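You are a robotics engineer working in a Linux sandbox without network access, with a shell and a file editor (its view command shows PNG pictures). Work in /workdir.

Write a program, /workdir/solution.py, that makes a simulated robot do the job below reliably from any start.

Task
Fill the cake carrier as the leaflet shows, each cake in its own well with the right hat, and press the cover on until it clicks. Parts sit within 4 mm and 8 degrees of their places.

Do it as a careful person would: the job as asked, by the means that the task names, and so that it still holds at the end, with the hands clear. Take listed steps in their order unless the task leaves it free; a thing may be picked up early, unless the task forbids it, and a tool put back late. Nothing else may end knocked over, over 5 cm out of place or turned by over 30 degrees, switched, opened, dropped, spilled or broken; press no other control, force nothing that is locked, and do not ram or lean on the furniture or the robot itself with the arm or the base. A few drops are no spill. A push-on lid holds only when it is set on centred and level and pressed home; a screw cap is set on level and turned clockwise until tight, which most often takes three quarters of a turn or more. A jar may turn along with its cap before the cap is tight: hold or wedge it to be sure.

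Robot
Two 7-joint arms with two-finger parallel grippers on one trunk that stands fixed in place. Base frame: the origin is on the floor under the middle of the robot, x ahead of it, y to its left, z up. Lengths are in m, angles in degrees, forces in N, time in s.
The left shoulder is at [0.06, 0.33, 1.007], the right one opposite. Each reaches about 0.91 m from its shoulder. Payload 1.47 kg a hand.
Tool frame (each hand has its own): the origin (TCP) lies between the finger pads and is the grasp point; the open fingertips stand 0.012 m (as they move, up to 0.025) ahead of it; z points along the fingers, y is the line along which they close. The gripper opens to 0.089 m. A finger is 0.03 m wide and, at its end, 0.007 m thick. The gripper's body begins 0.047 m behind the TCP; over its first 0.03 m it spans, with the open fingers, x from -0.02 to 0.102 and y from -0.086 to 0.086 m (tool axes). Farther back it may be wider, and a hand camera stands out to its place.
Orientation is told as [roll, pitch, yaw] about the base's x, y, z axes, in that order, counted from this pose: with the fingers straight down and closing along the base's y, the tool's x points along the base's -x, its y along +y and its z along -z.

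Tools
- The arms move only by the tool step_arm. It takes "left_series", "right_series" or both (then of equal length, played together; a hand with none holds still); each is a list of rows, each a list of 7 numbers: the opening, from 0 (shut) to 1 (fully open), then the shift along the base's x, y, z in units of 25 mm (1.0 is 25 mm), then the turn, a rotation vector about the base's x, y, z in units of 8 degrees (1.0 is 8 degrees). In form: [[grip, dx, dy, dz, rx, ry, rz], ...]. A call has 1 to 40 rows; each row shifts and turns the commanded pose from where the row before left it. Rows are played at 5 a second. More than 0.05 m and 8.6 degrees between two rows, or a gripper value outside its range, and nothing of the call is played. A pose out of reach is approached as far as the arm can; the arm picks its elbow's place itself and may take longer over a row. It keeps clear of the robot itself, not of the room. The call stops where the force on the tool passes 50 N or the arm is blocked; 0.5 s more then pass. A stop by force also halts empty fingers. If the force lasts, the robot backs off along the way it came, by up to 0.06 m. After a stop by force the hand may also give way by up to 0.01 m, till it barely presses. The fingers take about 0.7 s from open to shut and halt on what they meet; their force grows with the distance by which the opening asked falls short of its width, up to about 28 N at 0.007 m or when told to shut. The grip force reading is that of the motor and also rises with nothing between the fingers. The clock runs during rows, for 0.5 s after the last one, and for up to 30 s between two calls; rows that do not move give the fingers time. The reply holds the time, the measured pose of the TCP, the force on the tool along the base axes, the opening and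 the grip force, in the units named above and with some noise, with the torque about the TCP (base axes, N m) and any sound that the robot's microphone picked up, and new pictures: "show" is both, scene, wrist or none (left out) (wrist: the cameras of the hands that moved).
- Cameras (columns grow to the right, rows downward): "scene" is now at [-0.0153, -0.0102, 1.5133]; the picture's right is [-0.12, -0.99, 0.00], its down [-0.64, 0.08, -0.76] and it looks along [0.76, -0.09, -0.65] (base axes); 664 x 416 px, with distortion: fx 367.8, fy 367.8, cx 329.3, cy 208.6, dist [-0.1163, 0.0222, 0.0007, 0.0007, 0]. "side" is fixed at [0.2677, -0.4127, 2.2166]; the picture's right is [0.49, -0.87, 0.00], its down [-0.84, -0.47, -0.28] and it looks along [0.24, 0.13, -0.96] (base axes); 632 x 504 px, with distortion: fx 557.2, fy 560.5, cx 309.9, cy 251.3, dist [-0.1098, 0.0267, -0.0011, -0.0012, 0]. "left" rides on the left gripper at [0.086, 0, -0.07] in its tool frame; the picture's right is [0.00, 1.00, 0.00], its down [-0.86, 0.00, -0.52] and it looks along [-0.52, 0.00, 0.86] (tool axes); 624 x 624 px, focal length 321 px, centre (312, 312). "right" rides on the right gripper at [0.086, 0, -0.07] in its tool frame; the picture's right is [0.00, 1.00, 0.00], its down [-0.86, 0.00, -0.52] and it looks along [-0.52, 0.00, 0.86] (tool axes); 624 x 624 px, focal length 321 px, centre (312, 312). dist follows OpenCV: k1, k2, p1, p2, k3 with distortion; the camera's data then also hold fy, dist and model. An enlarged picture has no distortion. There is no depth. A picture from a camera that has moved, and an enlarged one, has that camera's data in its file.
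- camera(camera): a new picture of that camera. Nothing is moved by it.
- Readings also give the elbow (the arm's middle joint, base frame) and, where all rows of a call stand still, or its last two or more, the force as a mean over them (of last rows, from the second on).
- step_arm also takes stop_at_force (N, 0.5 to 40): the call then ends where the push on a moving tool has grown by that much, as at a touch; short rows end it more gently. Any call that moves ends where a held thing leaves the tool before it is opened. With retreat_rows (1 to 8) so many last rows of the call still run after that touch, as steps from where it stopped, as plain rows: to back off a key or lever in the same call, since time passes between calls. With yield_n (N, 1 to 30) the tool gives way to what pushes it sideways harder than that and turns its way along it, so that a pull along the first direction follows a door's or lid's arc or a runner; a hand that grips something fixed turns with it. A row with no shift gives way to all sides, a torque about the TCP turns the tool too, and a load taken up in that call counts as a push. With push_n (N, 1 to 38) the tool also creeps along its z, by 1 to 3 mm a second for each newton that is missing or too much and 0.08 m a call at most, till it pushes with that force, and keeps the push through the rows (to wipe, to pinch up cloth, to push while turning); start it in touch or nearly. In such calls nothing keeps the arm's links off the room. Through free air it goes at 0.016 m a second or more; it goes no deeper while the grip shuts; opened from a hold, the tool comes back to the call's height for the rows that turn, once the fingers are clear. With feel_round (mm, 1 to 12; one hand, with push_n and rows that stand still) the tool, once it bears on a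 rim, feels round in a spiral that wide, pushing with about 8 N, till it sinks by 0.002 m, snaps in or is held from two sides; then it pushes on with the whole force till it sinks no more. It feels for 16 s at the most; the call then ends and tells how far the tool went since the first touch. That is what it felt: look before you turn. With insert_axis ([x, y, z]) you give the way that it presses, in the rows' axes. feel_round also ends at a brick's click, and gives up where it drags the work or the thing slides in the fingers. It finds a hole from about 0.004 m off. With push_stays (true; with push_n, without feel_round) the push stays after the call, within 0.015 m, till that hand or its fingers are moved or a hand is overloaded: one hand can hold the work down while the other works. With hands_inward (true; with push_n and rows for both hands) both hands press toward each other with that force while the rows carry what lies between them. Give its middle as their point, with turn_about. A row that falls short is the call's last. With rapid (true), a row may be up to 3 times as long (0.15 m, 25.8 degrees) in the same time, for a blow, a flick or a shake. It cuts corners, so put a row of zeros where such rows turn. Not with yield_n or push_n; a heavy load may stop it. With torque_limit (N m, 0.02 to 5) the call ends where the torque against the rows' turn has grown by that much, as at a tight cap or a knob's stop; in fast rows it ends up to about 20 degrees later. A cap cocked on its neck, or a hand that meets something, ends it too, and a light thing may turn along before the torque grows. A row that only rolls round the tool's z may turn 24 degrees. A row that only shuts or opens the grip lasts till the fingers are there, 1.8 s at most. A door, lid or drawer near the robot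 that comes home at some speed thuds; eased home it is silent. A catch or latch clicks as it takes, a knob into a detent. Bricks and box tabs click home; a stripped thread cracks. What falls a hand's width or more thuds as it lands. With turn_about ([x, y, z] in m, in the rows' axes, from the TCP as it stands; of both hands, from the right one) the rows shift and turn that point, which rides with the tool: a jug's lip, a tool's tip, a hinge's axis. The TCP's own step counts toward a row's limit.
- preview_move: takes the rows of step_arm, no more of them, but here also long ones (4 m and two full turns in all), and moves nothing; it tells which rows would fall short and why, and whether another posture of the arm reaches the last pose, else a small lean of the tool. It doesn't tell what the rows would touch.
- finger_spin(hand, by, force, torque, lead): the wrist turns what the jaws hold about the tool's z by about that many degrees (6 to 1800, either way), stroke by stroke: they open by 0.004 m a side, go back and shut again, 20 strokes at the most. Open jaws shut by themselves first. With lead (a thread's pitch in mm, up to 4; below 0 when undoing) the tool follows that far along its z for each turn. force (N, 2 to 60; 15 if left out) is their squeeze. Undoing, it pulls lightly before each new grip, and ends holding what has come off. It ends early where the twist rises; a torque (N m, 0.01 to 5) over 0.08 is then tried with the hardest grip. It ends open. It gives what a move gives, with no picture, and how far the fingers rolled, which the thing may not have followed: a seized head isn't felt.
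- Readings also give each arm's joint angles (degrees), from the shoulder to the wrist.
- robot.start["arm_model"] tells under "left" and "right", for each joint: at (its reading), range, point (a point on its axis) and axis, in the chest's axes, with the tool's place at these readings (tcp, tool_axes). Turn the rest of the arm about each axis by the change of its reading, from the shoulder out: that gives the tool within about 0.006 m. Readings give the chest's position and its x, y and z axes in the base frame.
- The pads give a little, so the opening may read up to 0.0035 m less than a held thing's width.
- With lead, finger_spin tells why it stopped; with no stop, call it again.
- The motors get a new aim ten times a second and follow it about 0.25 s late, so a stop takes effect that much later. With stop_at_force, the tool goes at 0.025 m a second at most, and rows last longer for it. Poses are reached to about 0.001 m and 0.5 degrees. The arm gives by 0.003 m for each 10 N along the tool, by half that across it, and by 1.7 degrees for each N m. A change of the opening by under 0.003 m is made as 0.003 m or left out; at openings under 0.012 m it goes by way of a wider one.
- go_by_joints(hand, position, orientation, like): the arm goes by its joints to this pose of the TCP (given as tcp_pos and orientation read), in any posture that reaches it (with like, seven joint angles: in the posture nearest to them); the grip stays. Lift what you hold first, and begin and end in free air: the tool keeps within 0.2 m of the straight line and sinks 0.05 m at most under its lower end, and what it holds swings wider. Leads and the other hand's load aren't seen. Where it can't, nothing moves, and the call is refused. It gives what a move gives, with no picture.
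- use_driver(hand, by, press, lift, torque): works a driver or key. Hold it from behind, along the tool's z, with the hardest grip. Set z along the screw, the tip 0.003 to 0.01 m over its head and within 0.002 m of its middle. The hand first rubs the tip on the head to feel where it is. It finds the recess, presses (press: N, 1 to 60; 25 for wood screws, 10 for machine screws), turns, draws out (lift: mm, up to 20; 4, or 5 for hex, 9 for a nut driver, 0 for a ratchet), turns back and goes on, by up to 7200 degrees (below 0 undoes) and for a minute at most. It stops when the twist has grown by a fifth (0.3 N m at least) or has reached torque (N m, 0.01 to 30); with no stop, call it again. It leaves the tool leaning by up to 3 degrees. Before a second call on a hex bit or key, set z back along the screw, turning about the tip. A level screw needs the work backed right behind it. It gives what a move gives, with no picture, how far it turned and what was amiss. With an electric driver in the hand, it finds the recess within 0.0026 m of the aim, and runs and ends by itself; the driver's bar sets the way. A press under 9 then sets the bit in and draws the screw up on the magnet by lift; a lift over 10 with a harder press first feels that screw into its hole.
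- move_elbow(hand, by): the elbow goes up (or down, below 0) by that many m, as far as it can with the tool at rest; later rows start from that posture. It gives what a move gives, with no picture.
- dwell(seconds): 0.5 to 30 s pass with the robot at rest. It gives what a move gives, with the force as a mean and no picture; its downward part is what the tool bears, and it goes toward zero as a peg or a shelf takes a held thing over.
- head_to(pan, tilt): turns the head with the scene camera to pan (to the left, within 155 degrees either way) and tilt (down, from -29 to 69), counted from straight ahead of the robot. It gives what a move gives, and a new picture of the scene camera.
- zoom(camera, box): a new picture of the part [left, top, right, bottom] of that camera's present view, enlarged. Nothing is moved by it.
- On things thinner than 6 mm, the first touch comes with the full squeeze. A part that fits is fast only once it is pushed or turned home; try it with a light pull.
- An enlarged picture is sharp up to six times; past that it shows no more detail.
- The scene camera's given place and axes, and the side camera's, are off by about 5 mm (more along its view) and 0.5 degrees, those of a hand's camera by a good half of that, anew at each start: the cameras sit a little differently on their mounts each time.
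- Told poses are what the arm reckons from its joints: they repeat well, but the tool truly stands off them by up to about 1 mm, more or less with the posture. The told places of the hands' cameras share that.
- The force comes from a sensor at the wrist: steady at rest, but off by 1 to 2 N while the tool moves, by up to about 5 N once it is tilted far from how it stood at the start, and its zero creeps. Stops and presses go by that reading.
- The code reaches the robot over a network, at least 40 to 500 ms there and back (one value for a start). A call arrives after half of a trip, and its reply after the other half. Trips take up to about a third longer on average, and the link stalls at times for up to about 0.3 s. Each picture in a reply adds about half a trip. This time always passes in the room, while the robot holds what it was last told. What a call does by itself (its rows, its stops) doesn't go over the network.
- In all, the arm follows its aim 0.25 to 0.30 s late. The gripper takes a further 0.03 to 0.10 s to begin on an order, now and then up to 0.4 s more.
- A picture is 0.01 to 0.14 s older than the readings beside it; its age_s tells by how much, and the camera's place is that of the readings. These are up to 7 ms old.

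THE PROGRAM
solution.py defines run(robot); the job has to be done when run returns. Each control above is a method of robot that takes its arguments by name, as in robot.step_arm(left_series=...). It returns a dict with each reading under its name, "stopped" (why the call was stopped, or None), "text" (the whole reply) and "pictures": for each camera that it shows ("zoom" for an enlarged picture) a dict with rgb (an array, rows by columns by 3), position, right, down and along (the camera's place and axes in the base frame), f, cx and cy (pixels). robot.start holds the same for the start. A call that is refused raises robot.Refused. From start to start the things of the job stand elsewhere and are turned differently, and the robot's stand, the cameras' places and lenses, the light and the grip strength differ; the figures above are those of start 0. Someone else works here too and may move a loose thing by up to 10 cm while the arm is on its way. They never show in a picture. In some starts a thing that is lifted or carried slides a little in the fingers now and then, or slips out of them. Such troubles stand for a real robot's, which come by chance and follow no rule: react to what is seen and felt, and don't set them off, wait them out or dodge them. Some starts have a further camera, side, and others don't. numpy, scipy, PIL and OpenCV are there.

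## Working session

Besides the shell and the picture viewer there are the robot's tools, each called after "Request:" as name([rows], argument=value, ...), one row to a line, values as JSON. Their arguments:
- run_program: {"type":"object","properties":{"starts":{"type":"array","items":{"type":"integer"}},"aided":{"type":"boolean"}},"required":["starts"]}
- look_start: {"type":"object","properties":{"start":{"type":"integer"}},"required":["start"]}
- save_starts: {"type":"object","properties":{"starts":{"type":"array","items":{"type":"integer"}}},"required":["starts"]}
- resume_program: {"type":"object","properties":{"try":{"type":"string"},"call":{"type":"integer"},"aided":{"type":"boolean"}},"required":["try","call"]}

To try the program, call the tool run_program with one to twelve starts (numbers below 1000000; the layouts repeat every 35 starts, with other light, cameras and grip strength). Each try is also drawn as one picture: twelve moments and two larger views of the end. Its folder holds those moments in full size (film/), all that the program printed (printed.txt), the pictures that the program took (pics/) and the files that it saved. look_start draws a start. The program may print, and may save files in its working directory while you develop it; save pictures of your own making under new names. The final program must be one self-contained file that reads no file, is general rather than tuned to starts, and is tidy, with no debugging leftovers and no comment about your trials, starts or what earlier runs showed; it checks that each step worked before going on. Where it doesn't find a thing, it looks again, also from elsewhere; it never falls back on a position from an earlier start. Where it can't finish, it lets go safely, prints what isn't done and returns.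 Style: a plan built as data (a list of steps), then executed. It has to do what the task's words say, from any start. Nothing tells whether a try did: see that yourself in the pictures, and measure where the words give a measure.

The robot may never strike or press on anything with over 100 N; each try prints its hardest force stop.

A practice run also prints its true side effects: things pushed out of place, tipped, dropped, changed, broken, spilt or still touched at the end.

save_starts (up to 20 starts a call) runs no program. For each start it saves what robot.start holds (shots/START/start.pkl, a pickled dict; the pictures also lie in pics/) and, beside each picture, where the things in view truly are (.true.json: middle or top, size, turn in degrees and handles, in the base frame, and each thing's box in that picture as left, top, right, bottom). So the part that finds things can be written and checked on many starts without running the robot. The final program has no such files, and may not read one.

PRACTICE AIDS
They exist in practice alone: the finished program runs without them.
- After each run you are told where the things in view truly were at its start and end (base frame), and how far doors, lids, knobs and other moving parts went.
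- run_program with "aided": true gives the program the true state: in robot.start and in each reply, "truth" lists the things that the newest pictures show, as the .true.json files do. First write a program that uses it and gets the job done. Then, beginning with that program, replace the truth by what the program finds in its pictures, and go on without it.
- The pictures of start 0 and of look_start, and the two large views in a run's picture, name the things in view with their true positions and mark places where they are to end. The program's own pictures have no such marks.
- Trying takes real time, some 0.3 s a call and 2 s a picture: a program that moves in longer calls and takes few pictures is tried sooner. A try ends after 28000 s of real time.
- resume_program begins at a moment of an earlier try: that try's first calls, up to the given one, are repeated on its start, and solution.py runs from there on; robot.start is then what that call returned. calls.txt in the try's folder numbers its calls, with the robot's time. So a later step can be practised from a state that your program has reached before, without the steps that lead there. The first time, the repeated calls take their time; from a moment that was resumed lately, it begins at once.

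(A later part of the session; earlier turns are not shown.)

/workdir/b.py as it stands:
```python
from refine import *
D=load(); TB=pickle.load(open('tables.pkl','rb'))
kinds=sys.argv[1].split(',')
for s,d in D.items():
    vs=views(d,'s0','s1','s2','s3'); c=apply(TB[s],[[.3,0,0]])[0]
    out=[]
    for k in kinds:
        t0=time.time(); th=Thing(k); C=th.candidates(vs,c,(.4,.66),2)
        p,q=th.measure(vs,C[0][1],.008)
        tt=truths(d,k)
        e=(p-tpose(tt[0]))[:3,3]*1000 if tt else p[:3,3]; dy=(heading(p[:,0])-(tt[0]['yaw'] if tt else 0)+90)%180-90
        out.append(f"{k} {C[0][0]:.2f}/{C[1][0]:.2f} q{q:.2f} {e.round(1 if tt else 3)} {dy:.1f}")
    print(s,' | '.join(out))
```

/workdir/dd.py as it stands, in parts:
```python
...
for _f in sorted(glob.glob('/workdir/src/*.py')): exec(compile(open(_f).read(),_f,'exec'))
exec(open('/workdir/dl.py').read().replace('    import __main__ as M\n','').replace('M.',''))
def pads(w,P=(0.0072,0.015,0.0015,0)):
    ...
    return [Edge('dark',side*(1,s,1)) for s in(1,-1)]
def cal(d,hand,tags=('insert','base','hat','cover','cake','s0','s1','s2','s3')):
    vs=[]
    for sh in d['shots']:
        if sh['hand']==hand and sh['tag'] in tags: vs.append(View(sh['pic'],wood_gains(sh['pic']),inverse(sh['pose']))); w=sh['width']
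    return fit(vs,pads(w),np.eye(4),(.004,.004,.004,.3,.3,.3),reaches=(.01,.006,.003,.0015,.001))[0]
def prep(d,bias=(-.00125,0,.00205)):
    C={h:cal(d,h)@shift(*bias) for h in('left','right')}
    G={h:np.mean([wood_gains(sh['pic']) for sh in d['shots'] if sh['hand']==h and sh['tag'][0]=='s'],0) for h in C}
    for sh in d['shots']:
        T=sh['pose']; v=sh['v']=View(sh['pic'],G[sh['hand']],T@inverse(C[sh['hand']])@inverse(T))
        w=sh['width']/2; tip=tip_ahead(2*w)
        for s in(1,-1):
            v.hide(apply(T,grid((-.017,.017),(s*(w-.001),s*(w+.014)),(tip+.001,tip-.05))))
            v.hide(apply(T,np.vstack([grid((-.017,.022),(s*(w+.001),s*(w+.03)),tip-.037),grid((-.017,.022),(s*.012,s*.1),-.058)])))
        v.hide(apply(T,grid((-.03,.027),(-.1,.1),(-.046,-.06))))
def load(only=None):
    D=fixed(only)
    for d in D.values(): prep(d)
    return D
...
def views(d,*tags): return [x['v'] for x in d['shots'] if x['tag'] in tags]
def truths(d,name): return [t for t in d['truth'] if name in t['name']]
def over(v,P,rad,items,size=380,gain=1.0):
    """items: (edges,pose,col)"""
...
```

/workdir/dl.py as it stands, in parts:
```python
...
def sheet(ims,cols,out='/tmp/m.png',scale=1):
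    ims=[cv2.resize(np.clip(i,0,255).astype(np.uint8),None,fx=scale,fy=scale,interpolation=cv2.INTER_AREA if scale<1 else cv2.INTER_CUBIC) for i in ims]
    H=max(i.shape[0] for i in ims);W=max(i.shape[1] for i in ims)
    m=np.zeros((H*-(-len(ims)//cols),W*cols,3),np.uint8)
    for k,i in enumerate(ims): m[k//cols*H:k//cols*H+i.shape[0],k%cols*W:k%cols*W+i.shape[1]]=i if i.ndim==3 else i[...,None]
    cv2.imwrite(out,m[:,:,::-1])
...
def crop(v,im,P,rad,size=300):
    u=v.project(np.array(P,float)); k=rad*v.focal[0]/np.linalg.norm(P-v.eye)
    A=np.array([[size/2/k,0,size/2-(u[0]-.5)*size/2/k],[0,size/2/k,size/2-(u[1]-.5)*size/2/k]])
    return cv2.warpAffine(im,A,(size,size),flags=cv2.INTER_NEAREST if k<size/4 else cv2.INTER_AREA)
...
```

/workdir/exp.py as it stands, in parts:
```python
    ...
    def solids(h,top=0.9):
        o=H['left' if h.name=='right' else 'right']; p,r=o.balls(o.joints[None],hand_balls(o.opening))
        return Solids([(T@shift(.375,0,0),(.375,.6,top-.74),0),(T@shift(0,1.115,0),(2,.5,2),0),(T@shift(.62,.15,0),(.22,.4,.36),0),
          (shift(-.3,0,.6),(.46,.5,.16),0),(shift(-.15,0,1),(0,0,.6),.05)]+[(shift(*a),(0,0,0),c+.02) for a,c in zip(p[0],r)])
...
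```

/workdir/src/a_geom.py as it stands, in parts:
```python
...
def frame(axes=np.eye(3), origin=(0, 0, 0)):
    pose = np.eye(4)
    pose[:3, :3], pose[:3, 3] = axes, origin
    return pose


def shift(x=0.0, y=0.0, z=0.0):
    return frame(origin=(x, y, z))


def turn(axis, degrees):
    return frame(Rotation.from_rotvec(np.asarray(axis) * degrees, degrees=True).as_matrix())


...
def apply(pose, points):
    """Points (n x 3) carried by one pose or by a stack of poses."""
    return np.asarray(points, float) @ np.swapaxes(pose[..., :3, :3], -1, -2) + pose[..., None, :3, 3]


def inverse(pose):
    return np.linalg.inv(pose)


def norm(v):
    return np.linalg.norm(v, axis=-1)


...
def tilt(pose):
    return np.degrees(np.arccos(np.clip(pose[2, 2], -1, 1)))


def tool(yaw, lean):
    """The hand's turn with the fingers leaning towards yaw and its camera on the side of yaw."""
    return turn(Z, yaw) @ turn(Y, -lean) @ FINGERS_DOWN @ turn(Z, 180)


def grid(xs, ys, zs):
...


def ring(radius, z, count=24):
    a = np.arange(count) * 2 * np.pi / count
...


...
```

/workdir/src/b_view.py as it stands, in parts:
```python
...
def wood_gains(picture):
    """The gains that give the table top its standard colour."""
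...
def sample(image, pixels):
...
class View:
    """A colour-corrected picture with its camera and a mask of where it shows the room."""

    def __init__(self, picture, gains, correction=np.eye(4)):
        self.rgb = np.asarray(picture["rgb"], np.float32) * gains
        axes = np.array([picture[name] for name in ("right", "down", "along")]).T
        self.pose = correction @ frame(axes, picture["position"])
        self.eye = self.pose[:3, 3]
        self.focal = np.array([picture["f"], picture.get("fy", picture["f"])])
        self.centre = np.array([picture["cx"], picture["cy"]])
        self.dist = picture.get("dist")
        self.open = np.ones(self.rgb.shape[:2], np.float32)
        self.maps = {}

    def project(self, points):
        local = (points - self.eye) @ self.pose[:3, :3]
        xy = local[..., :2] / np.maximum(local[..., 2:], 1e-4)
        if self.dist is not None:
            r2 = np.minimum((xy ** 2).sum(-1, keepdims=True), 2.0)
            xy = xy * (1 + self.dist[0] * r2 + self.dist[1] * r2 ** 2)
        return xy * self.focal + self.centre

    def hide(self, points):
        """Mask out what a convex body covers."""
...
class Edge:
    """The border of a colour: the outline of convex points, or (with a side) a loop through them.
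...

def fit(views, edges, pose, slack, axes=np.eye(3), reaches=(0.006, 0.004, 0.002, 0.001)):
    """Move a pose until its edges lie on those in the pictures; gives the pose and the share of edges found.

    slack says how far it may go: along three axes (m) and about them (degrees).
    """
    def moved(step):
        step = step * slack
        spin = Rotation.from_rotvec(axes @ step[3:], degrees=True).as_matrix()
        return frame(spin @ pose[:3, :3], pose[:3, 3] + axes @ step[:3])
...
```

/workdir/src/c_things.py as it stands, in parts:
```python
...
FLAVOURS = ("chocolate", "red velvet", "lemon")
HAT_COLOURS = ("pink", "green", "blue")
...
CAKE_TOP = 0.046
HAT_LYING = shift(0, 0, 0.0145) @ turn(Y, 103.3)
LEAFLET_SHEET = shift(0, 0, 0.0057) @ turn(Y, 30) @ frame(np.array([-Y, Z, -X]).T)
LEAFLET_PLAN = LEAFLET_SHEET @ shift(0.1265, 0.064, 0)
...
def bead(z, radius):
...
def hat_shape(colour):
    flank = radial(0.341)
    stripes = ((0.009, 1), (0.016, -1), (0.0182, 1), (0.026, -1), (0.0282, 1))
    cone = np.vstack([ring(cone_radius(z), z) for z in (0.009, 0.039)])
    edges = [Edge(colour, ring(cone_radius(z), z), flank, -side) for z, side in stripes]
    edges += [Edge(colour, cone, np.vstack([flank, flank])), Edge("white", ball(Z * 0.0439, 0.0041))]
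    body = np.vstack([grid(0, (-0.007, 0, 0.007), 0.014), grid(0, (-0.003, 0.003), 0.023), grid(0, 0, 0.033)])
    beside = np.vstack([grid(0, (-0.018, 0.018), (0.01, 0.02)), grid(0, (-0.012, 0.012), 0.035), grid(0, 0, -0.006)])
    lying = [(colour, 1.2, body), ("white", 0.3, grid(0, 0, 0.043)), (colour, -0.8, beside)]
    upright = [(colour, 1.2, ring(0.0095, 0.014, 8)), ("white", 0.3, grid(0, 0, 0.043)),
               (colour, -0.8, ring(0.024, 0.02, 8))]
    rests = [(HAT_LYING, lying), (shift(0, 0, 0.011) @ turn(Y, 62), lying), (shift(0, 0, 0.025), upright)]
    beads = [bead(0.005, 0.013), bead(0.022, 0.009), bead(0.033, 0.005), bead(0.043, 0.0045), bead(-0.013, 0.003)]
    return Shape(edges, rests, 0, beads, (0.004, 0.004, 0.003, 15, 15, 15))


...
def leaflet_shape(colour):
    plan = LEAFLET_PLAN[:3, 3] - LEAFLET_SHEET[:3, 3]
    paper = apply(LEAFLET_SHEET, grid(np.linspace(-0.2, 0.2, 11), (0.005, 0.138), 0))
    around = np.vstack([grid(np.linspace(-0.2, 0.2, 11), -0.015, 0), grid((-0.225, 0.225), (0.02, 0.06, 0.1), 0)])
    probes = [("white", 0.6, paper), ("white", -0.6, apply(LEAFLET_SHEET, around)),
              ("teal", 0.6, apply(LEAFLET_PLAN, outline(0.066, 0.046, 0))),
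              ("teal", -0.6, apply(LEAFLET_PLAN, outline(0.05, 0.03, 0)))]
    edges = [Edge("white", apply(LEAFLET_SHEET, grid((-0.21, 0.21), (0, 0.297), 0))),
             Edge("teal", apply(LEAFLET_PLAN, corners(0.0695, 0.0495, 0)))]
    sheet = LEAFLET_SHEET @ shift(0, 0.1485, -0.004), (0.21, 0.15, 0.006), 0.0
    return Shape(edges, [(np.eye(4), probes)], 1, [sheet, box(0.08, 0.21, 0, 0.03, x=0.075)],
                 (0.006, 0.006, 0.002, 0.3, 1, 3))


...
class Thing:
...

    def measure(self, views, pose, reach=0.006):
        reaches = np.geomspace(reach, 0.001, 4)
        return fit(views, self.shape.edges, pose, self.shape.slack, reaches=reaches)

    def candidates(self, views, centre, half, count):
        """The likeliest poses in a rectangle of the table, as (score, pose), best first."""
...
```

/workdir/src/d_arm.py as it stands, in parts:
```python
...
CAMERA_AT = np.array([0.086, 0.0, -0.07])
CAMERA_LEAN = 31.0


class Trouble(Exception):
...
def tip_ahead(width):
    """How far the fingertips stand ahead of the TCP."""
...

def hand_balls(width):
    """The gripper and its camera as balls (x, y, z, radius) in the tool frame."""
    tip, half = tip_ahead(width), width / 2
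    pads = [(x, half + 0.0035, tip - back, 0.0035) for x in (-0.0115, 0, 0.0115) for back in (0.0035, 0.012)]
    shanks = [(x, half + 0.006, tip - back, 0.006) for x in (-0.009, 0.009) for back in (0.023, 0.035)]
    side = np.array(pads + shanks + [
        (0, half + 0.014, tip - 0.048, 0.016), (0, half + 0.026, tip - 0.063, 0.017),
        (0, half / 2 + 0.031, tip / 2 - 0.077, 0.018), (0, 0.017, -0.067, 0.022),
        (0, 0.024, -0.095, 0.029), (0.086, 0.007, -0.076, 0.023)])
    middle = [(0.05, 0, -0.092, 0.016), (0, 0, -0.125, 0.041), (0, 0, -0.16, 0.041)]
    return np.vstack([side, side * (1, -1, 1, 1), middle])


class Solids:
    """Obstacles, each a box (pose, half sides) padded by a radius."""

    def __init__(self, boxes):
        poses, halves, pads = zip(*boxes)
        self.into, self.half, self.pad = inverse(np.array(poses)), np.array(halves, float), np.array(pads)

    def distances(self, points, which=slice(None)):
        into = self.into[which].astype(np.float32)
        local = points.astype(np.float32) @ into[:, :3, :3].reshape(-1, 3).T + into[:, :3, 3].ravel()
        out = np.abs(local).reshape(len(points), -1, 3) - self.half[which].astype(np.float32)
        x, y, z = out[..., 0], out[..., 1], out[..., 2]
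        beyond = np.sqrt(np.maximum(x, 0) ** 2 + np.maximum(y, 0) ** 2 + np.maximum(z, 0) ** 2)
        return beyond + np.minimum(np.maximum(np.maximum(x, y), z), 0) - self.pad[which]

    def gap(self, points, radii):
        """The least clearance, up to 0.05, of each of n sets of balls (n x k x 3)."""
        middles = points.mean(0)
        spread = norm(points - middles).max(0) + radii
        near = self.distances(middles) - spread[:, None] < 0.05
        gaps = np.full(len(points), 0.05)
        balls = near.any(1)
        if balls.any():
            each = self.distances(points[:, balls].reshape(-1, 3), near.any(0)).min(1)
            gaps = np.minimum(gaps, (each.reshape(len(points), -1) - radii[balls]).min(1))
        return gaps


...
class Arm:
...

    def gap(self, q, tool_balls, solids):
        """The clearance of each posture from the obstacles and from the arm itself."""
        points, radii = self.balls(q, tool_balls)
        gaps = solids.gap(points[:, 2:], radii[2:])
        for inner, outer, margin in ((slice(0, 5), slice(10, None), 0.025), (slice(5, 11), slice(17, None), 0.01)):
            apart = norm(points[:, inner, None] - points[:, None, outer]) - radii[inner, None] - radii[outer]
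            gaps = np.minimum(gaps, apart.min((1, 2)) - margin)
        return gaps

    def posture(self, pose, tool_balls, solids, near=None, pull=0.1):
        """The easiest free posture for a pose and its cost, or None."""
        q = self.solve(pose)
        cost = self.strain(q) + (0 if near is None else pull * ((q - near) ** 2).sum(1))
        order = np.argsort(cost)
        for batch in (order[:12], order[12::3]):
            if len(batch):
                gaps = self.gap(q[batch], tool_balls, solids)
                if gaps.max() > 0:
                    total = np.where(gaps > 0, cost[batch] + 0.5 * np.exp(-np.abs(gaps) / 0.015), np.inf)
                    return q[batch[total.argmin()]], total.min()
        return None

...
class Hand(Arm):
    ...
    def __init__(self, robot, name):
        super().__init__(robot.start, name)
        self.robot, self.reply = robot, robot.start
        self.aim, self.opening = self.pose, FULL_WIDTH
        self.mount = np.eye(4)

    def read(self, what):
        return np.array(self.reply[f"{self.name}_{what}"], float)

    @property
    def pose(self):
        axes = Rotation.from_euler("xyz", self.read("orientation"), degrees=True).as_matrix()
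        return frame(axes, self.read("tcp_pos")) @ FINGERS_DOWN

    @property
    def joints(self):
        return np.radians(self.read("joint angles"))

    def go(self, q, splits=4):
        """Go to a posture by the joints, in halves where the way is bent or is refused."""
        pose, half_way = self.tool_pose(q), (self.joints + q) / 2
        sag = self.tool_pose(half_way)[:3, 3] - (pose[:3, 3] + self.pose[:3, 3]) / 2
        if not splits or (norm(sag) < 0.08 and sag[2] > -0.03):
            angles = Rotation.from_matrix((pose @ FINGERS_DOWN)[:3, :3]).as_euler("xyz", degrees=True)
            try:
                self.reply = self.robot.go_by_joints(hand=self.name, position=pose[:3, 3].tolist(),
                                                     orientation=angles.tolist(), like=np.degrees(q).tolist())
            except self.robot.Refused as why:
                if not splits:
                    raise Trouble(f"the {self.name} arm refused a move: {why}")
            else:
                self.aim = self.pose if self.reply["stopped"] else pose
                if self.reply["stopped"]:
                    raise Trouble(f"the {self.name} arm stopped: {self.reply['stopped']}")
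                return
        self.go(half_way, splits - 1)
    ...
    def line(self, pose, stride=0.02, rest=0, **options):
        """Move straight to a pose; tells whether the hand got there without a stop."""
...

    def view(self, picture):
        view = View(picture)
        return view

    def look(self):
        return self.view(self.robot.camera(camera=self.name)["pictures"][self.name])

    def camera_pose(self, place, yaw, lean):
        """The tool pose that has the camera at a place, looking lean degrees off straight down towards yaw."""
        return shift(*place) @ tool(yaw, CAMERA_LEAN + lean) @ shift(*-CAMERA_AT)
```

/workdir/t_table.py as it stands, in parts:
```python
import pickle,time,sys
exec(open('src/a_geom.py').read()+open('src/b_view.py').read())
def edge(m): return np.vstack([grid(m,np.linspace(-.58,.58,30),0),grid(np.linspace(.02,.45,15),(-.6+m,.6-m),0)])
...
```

View /tmp/m.png

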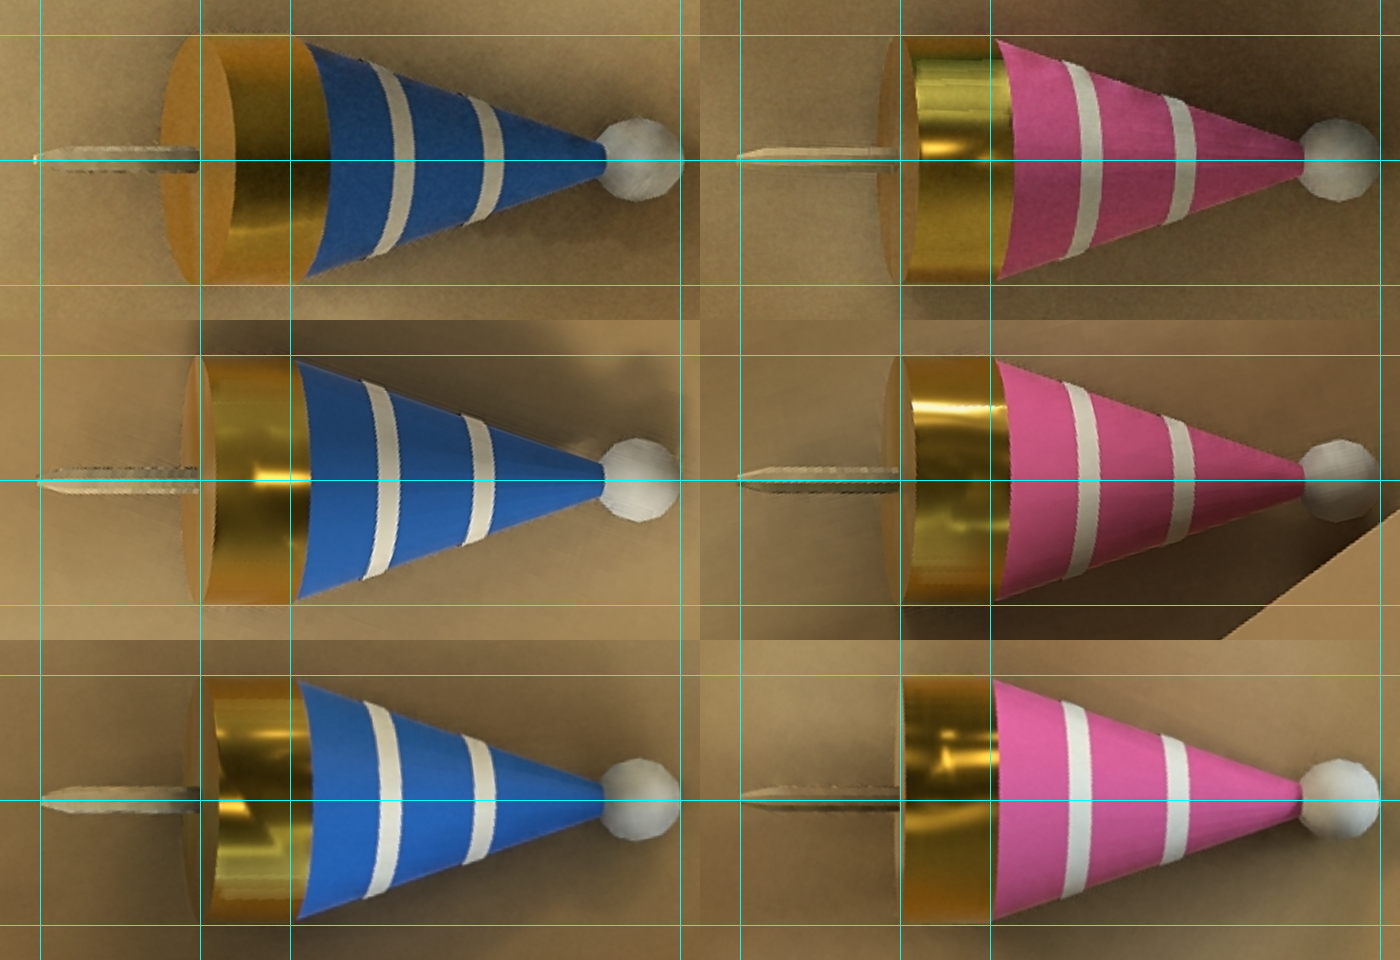

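```bash
cd /workdir
python3 - <<'E'
s=open('src/c_things.py').read()
s=s.replace('shift(0, 0, 0.0145) @ turn(Y, 103.3)','shift(0, 0, 0.0142) @ turn(Y, 103.3)')
s=s.replace('''    plan = LEAFLET_PLAN[:3, 3] - LEAFLET_SHEET[:3, 3]
''','')
s=s.replace('''    beads = [bead(0.005, 0.013), bead(0.022, 0.009), bead(0.033, 0.005), bead(0.043, 0.0045), bead(-0.013, 0.003)]
''','''    beads = [bead(0.005, 0.0131), bead(0.021, 0.0085), bead(0.033, 0.005), bead(0.044, 0.0042), bead(-0.013, 0.003)]
''')
s=s.replace('''    def measure(self, views, pose, reach=0.006):
        reaches = np.geomspace(reach, 0.001, 4)
        return fit(views, self.shape.edges, pose, self.shape.slack, reaches=reaches)
''','''    @property
    def middle(self):
        return (self.pose @ self.shape.boxes[0][0])[:3, 3]

    def boxes(self):
        return [(self.pose @ pose, half, pad) for pose, half, pad in self.shape.boxes]

    def balls(self):
        """Balls (x, y, z, radius) in the thing's own frame that mark out its room."""
        parts = []
        for pose, half, pad in self.shape.boxes:
            points = apply(pose, grid(*(np.linspace(-h, h, int(np.ceil(2 * h / 0.03)) + 1) for h in half)))
            parts.append(np.c_[points, np.full(len(points), pad)])
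        return np.vstack(parts)

    def measure(self, views, pose, reach=0.006):
        """The pose near a guess that fits the pictures best, and the share of its edges that they show."""
        return fit(views, self.shape.edges, pose, self.shape.slack, reaches=np.geomspace(reach, 0.001, 4))
''')
s+='''

def find(views, kind, colour, centre, half, count=1):
    """Up to count things of one kind and colour in a rectangle of the table, the surest first."""
    trials = []
    for score, pose in Thing(kind, colour).candidates(views, centre, half, count + 1):
        if score > 0.45:
            thing = Thing(kind, colour)
            thing.pose, share = thing.measure(views, pose, 0.008)
            thing.pose, share = thing.measure(views, thing.pose, 0.003)
            trials.append((share + score / 3, share, thing))
    found = []
    for _, share, thing in sorted(trials, key=lambda trial: -trial[0]):
        if share > 0.45 and all(norm(thing.middle - other.middle) > 0.022 for other in found):
            found.append(thing)
    return found[:count]
'''
open('src/c_things.py','w').write(s)
E
cat > a.py <<'E'
from refine import *
D=load(); TB=pickle.load(open('tables.pkl','rb'))
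F={}
for s,d in D.items():
    if s%2!=int(sys.argv[1]): continue
    vs=views(d,'s0','s1','s2','s3'); c=apply(TB[s],[[.3,0,0]])[0]; L=[]
    out=[];t0=time.time()
    for kind,cols,u in(('cake',FLAVOURS,.023),('hat',HAT_COLOURS,.016)):
      for col in cols:
        T=find(vs,kind,col,c,(.4,.66),2); L+=T
        if len(T)<2: out.append(f'MISSING {col}')
        for th in T:
            m=apply(th.pose,[[0,0,u]])[0]; q=th.measure(vs,th.pose,.002)[1]
            t=min(truths(d,col+' '),key=lambda t:norm(t['centre']-m)); e=norm(t['centre']-m)*1000
            if e>4 or abs(tilt(th.pose)-t['tilt'])>6 or q<.6: out.append(f"{col} q{q:.2f} e{e:.0f} t{tilt(th.pose):.0f}/{t['tilt']}")
    for k in('base','insert','cover','block','leaflet'):
        T=find(vs,k,'',c,(.4,.66)); L+=T
        if not T: out.append('MISSING '+k)
    print(s,'; '.join(out),f'{time.time()-t0:.0f}s')
    F[s]=[(t.kind,t.colour,t.pose) for t in L]
pickle.dump(F,open(f'/tmp/F{sys.argv[1]}.pkl','wb'))
E
python3 a.py 0 > /tmp/o1 & python3 a.py 1; wait; cat /tmp/o1
```

```text
0 blue q0.83 e2 t89/96 19s
2 green q0.50 e2 t104/103 18s
6  19s
8 MISSING pink; MISSING cover 414s
12 MISSING green 17s
14 MISSING pink; blue q0.58 e2 t102/103 16s
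18 green q0.91 e7 t95/63; blue q0.56 e2 t101/103 16sbash:  3358 Killed                     python3 a.py 1
```

```bash
cd /workdir && free -m | head -2; cat >> dd.py <<'E'
SURVEYS=[0,1,2,3,5,6,7,8,9,11,12,13,14,18]
def each(L=SURVEYS):
    for s in L: yield s,load((s,))[s]
E
sed -i 's/^D=load(); TB/TB/; s/^for s,d in D.items():/for s,d in each(SURVEYS[int(sys.argv[1])::2]):/; /if s%2/d' a.py; cp a.py t_find.py
python3 t_find.py 0 > /tmp/o1 & python3 t_find.py 1; wait; cat /tmp/o1
```

```text
               total        used        free      shared  buff/cache   available
Mem:            3984         323        3696          13         177        3661
1  18s
3 green q0.78 e6 t89/55; MISSING blue; blue q0.56 e1 t101/103 12s
6  17s
8 MISSING pink; MISSING cover 15s
11 red velvet q0.60 e2 t4/7; pink q0.58 e1 t102/103; blue q0.90 e1 t90/104 14s
13 green q0.56 e1 t105/103 16s
18 green q0.91 e7 t95/63; blue q0.56 e2 t101/103 16s
0 blue q0.83 e2 t89/96 17s
2 green q0.50 e2 t104/103 14s
5 MISSING blue 14s
7 pink q0.83 e4 t81/104 16s
9 MISSING blue 12s
12 MISSING green 10s
14 MISSING pink; blue q0.58 e2 t102/103 14s
```

```bash
cd /workdir && cat > a.py <<'E'
from refine import *
F={**pickle.load(open('/tmp/F0.pkl','rb')),**pickle.load(open('/tmp/F1.pkl','rb'))}
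ims=[]
for s,d in each([3,5,7,8,9,12,14,18]):
    vs=views(d,'s0','s1','s2','s3')
    for t in truths(d,'hat'):
        col=t['name'].split()[0]
        P=[p for k,c,p in F[s] if c==col and norm(apply(p,[[0,0,.016]])[0]-t['centre'])<.012]
        if P and abs(tilt(P[0])-t['tilt'])<16: continue
        th=Thing('hat',col); C=th.candidates(vs,t['centre'],(.03,.03),1); R=[(round(float(sc),2),round(tilt(p)),)+ (lambda r:(round(tilt(r[0])),round(float(r[1]),2)))(th.measure(vs,th.measure(vs,p,.008)[0],.003)) for sc,p in C]
        print(s,col,t['centre'],t['tilt'],R)
        k=0
        for v in vs:
            u=v.project(np.array(t['centre']))
            if 0<u.min() and u.max()<624 and k<3:
                im=over(v,t['centre'],.04,[],170); im[crop(v,v.open,np.array(t['centre']),.04,170)<.5]//=3
                cv2.putText(im,f"{s} {col}",(2,14),0,.5,(255,255,255),1); ims.append(im); k+=1
        ims+=[np.zeros((170,170,3))]*(3-k)
sheet(ims,9)
E
python3 a.py
```

```text
3 green [0.498, -0.209, 0.759] 55 [(1.05, 103, 91, 0.65), (0.93, 62, 58, 0.83), (0.69, 0, 14, 0.33)]
3 blue [0.745, -0.545, 0.75] 103 [(0.71, 103, 107, 0.37), (0.6, 62, 65, 0.18), (0.34, 0, 3, 0.15)]
5 blue [0.602, -0.153, 0.75] 103 [(0.98, 62, 76, 0.62), (0.97, 103, 123, 0.42), (0.64, 0, 11, 0.2)]
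7 pink [0.53, -0.369, 0.751] 104 [(1.45, 62, 77, 0.75), (1.41, 103, 102, 0.73), (0.73, 0, 11, 0.26)]
8 pink [0.452, -0.377, 0.75] 103 [(0.77, 103, 114, 0.24), (0.72, 62, 70, 0.2), (0.35, 0, 2, 0.22)]
9 blue [0.859, -0.49, 0.751] 104 [(0.78, 103, 103, 0.55), (0.6, 62, 55, 0.15), (0.26, 0, 5, 0.13)]
12 green [0.885, 0.083, 0.75] 103 [(0.76, 103, 102, 0.62), (0.75, 62, 66, 0.17), (0.59, 0, 7, 0.11)]
14 pink [0.643, -0.556, 0.75] 103 [(0.61, 103, 98, 0.47), (0.51, 62, 69, 0.22), (0.31, 0, 8, 0.14)]
18 green [0.339, -0.421, 0.758] 63 [(1.36, 103, 94, 0.91), (1.08, 62, 59, 0.9), (0.67, 0, 3, 0.26)]
```

View /tmp/m.png

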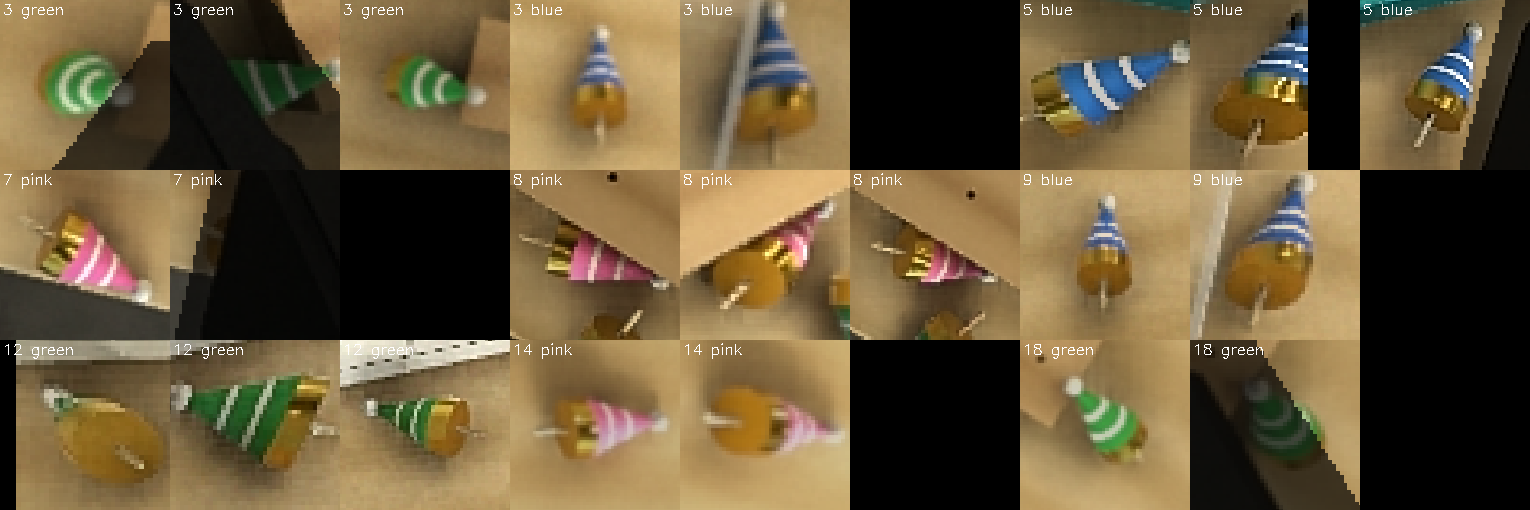

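```bash
cd /workdir && cat > a.py <<'E'
from refine import *
F={**pickle.load(open('/tmp/F0.pkl','rb')),**pickle.load(open('/tmp/F1.pkl','rb'))}
ims=[];R=[]
for s,d in each():
    vs=views(d,'leaf'); 
    if not vs: continue
    v=vs[0]; th=Thing('leaflet'); p=[p for k,c,p in F[s] if k=='leaflet'][0]
    p,q=fit([v],th.shape.edges[1:],p,th.shape.slack,reaches=(.005,.003,.002,.001))
    P=p@LEAFLET_PLAN
    xx,yy=np.meshgrid(np.linspace(-.075,.075,300),np.linspace(.055,-.055,220))
    ims.append(sample(v.rgb,v.project(apply(P,np.stack([xx,yy,0*xx],-1).reshape(-1,3)).reshape(*xx.shape,3))))
    def col(pts): return sample(v.rgb,v.project(apply(P,pts*PLAN_SCALE))[None])[0]
    paper=np.median(col(grid((-.038,.038),(-.06,-.04,.04,.06),0)),0)
    row=[]
    for w in WELLS[[1,3,5]]:
        for rs in((.0215,.023),(.006,.008,.01)):
            c=np.mean(col(np.vstack([ring(r,0)+w for r in rs])),0)/paper; row+=list(np.log(c))
    R.append(row); print(s,round(q,2),paper.round(),end=';')
R=np.array(R); print(); print(R.mean(0).reshape(6,3).round(2)); print(R.std(0).reshape(6,3).round(2))
sheet(ims,5)
E
python3 a.py
```

```text
0 1.0 [216. 212. 181.];1 1.0 [226. 220. 186.];2 1.0 [144. 141. 115.];3 0.98 [19. 19. 16.];5 1.0 [150. 153. 143.];6 1.0 [146. 149. 128.];7 1.0 [70. 75. 73.];8 1.0 [91. 88. 74.];9 1.0 [0. 0. 0.];11 0.98 [91. 93. 85.];12 1.0 [184. 179. 157.];13 1.0 [158. 162. 140.];14 1.0 [188. 180. 154.];18 1.0 [0. 0. 0.];
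[[nan nan nan]
 [nan nan nan]
 [nan nan nan]
 [nan nan nan]
 [nan nan nan]
 [nan nan nan]]
[[nan nan nan]
 [nan nan nan]
 [nan nan nan]
 [nan nan nan]
 [nan nan nan]
 [nan nan nan]]/workdir/a.py:17: RuntimeWarning: divide by zero encountered in log
  c=np.mean(col(np.vstack([ring(r,0)+w for r in rs])),0)/paper; row+=list(np.log(c))
/workdir/a.py:17: RuntimeWarning: divide by zero encountered in divide
  c=np.mean(col(np.vstack([ring(r,0)+w for r in rs])),0)/paper; row+=list(np.log(c))
/workdir/a.py:17: RuntimeWarning: invalid value encountered in divide
  c=np.mean(col(np.vstack([ring(r,0)+w for r in rs])),0)/paper; row+=list(np.log(c))
numpy/_core/_methods.py:134: RuntimeWarning: invalid value encountered in reduce
  ret = umr_sum(arr, axis, dtype, out, keepdims, where=where)
numpy/_core/_methods.py:170: RuntimeWarning: invalid value encountered in reduce
  arrmean = umr_sum(arr, axis, dtype, keepdims=True, where=where)
```

View /tmp/m.png

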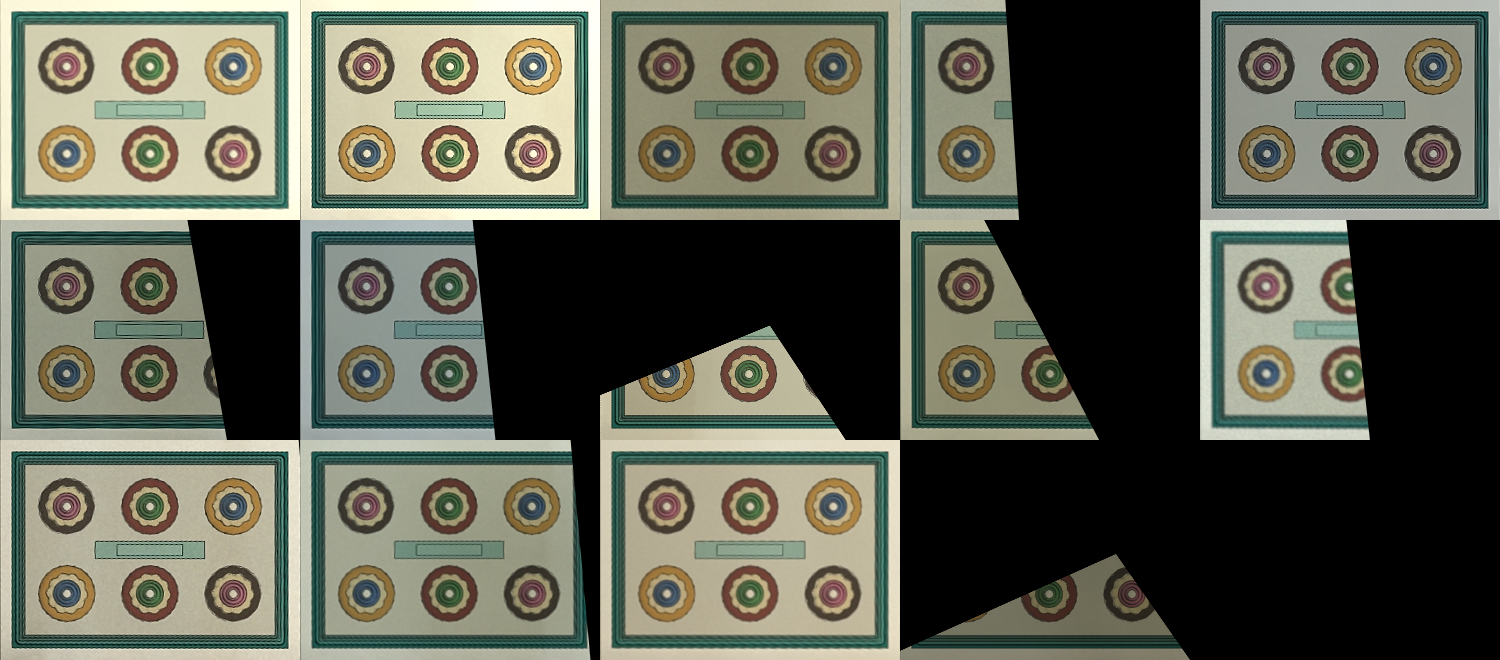

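```bash
cd /workdir && sed -i 's/in each():/in each([0,1,2,5,12,13,14]):/' a.py && python3 a.py
python3 - <<'E'
s=open('src/d_arm.py').read()
a=s.index('def hand_balls'); b=s.index('class Solids')
s=s[:a]+'''def hand_balls(width):
    """The gripper and its camera as balls (x, y, z, radius) in the tool frame."""
    tip, half = tip_ahead(width), width / 2
    tips = [(x, half + y, tip - 0.0015, 0.0015) for x in (-0.0135, 0.0135) for y in (0.0015, 0.0055)]
    pads = [(x, half + 0.0035, tip - back, 0.0035) for x in (-0.0115, 0, 0.0115) for back in (0.0035, 0.012)]
    shanks = [(x, half + 0.006, tip - back, 0.006) for x in (-0.009, 0.009) for back in (0.023, 0.035)]
    side = np.array(tips + pads + shanks + [
        (0, half + 0.014, tip - 0.048, 0.017), (0, half + 0.026, tip - 0.063, 0.019),
        (0, half / 2 + 0.031, tip / 2 - 0.077, 0.02), (0, 0.017, -0.067, 0.024),
        (0, 0.024, -0.095, 0.032), (0.086, 0.007, -0.076, 0.027)])
    middle = [(0.05, 0, -0.092, 0.019), (0, 0, -0.125, 0.044), (0, 0, -0.16, 0.044)]
    return np.vstack([side, side * (1, -1, 1, 1), middle])


def carried(pose, balls):
    return np.c_[apply(pose, balls[:, :3]), balls[:, 3]]


'''+s[b:]
s=s.replace('''    def gap(self, q, tool_balls, solids):
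        """The clearance of each posture from the obstacles and from the arm itself."""
        points, radii = self.balls(q, tool_balls)
        gaps = solids.gap(points[:, 2:], radii[2:])
''','''    def gap(self, q, tool_balls, solids):
        """The clearance of each posture from the obstacles and from the arm itself."""
        points, radii = self.balls(q, tool_balls)
        gaps = solids.gap(points[:, 2:], radii[2:] + 0.012)
''')
s=s.replace('''    def posture(self, pose, tool_balls, solids, near=None, pull=0.1):
        """The easiest free posture for a pose and its cost, or None."""''','''    def posture(self, pose, tool_balls, solids, near=None, pull=0.1):
        """The easiest free posture for a pose and its cost, which is infinite where there is none."""''')
s=s.replace('''                    return q[batch[total.argmin()]], total.min()
        return None''','''                    return q[batch[total.argmin()]], total.min()
        return None, np.inf''')
a=s.index('    def view(self, picture)'); b=s.index('    def camera_pose')
s=s[:a].rstrip()+'''

    def view(self, picture):
        """A picture of this hand's camera, with the gripper masked out."""
        view = View(picture, self.gains)
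        view.tool = view.pose @ inverse(self.told_mount)
        view.pose = view.tool @ self.mount
        half = self.read("width") / 2
        tip = tip_ahead(2 * half)
        pad = grid((-0.017, 0.017), (half - 0.001, half + 0.014), (tip + 0.001, tip - 0.05))
        knuckle = np.vstack([grid((-0.017, 0.022), (half + 0.001, half + 0.03), tip - 0.037),
                             grid((-0.017, 0.022), (0.012, 0.1), -0.058)])
        body = grid((-0.03, 0.027), (-0.1, 0.1), (-0.046, -0.06))
        for part in (pad, pad * (1, -1, 1), knuckle, knuckle * (1, -1, 1), body):
            view.hide(apply(view.tool, part))
        return view

    def picture(self):
        self.line(self.aim, show="wrist")
        return self.reply["pictures"][self.name]

    def look(self):
        return self.view(self.picture())

    def zoom(self, point, radius):
        self.line(self.aim)
        x, y, z = apply(inverse(self.pose @ self.mount), [point])[0] / self.pixel
        half = min(radius / self.pixel / z, 1) / self.pixel
        middle = np.clip(self.middle + np.array([x, y]) / z / self.pixel, half, 2 * self.middle - half)
        box = np.r_[middle - half, middle + half].tolist()
        return self.view(self.robot.zoom(camera=self.name, box=box)["pictures"]["zoom"])

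    def calibrate(self, pictures):
        """Take the colour balance from the table and the camera's true place from the open fingers' outlines."""
        self.gains = np.mean([wood_gains(picture) for picture in pictures], 0)
        views = [View(picture, self.gains) for picture in pictures]
        for view in views:
            view.pose = self.told_mount
        half, tip = self.read("width") / 2, tip_ahead(self.read("width"))
        pad = np.array([(-0.015, 0, -0.034), (-0.015, 0, -0.0015), (-0.0135, 0, 0), (0.0135, 0, 0),
                        (0.015, 0.002, -0.0004), (0.015, 0.0072, -0.0004), (0.015, 0.0072, -0.016)])
        edges = [Edge("dark", (pad + (0, half, tip)) * (1, side, 1) + PADS_SEEN_OFF) for side in (1, -1)]
        seen, _ = fit(views, edges, np.eye(4), (0.004,) * 3 + (0.3,) * 3, (0.01, 0.006, 0.003, 0.0015, 0.001))
        self.mount = inverse(seen) @ self.told_mount


def camera_pose(place, yaw, lean):
    """The tool pose that has the camera at a place, looking lean degrees off straight down towards yaw."""
    return shift(*place) @ tool(yaw, CAMERA_LEAN + lean) @ shift(*-CAMERA_AT)
'''
s=s.replace('''        x, y, z = apply(inverse(self.pose @ self.mount), [point])[0] / self.pixel
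        half = min(radius / self.pixel / z, 1) / self.pixel
        middle = np.clip(self.middle + np.array([x, y]) / z / self.pixel, half, 2 * self.middle - half)
''','''        lens = self.robot.start["pictures"][self.name]
        local = apply(inverse(self.pose @ self.mount), [point])[0]
        centre, scale = np.array([lens["cx"], lens["cy"]]), lens["f"] / local[2]
        half = min(radius * scale, centre.min())
        middle = np.clip(centre + local[:2] * scale, half, 2 * centre - half)
''')
s=s.replace('''        self.mount = np.eye(4)
''','''        self.gains = np.ones(3, np.float32)
        self.mount = self.told_mount = inverse(self.pose) @ View(robot.start["pictures"][name], self.gains).pose
        self.home = self.joints
''')
s=s.replace('''CAMERA_LEAN = 31.0
''','''CAMERA_LEAN = 31.0
PADS_SEEN_OFF = np.array([0.00125, 0.0, -0.00205])
''')
open('src/d_arm.py','w').write(s)

s=open('src/b_view.py').read()
s=s.replace('def __init__(self, picture, gains, correction=np.eye(4)):','def __init__(self, picture, gains):')
s=s.replace('''        self.pose = correction @ frame(axes, picture["position"])
        self.eye = self.pose[:3, 3]
''','''        self.pose = frame(axes, picture["position"])
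        self.tool = None
''')
s=s.replace('''    def project(self, points):''','''    @property
    def eye(self):
        return self.pose[:3, 3]

    def project(self, points):''')
s=s.replace('''def fit(views, edges, pose, slack, axes=np.eye(3), reaches=(0.006, 0.004, 0.002, 0.001)):''','''def fit(views, edges, pose, slack, reaches=(0.006, 0.004, 0.002, 0.001), axes=np.eye(3)):''')
open('src/b_view.py','w').write(s)

s=open('dd.py').read()
s=s.replace("def cal(d","""_V=View
def View2(pic,g,c=np.eye(4)):
    v=_V(pic,g); v.pose=c@v.pose; return v
def cal(d""").replace("vs.append(View(","vs.append(View2(").replace("=View(sh['pic'],G","=View2(sh['pic'],G")
s=s.replace(".replace('M.',''))",".replace('M.View','View2').replace('M.',''))")
open('dd.py','w').write(s)
E
```

```text
0 1.0 [216. 212. 181.];1 1.0 [226. 220. 186.];2 1.0 [144. 141. 115.];5 1.0 [150. 153. 143.];12 1.0 [184. 179. 157.];13 1.0 [158. 162. 140.];14 1.0 [188. 180. 154.];
[[-1.01 -1.1  -1.14]
 [-0.48 -0.87 -0.67]
 [-0.54 -1.03 -1.06]
 [-1.04 -0.67 -0.97]
 [-0.11 -0.36 -0.87]
 [-1.05 -0.81 -0.51]]
[[0.02 0.02 0.02]
 [0.06 0.04 0.05]
 [0.02 0.03 0.03]
 [0.03 0.03 0.03]
 [0.03 0.03 0.04]
 [0.05 0.05 0.06]]
```

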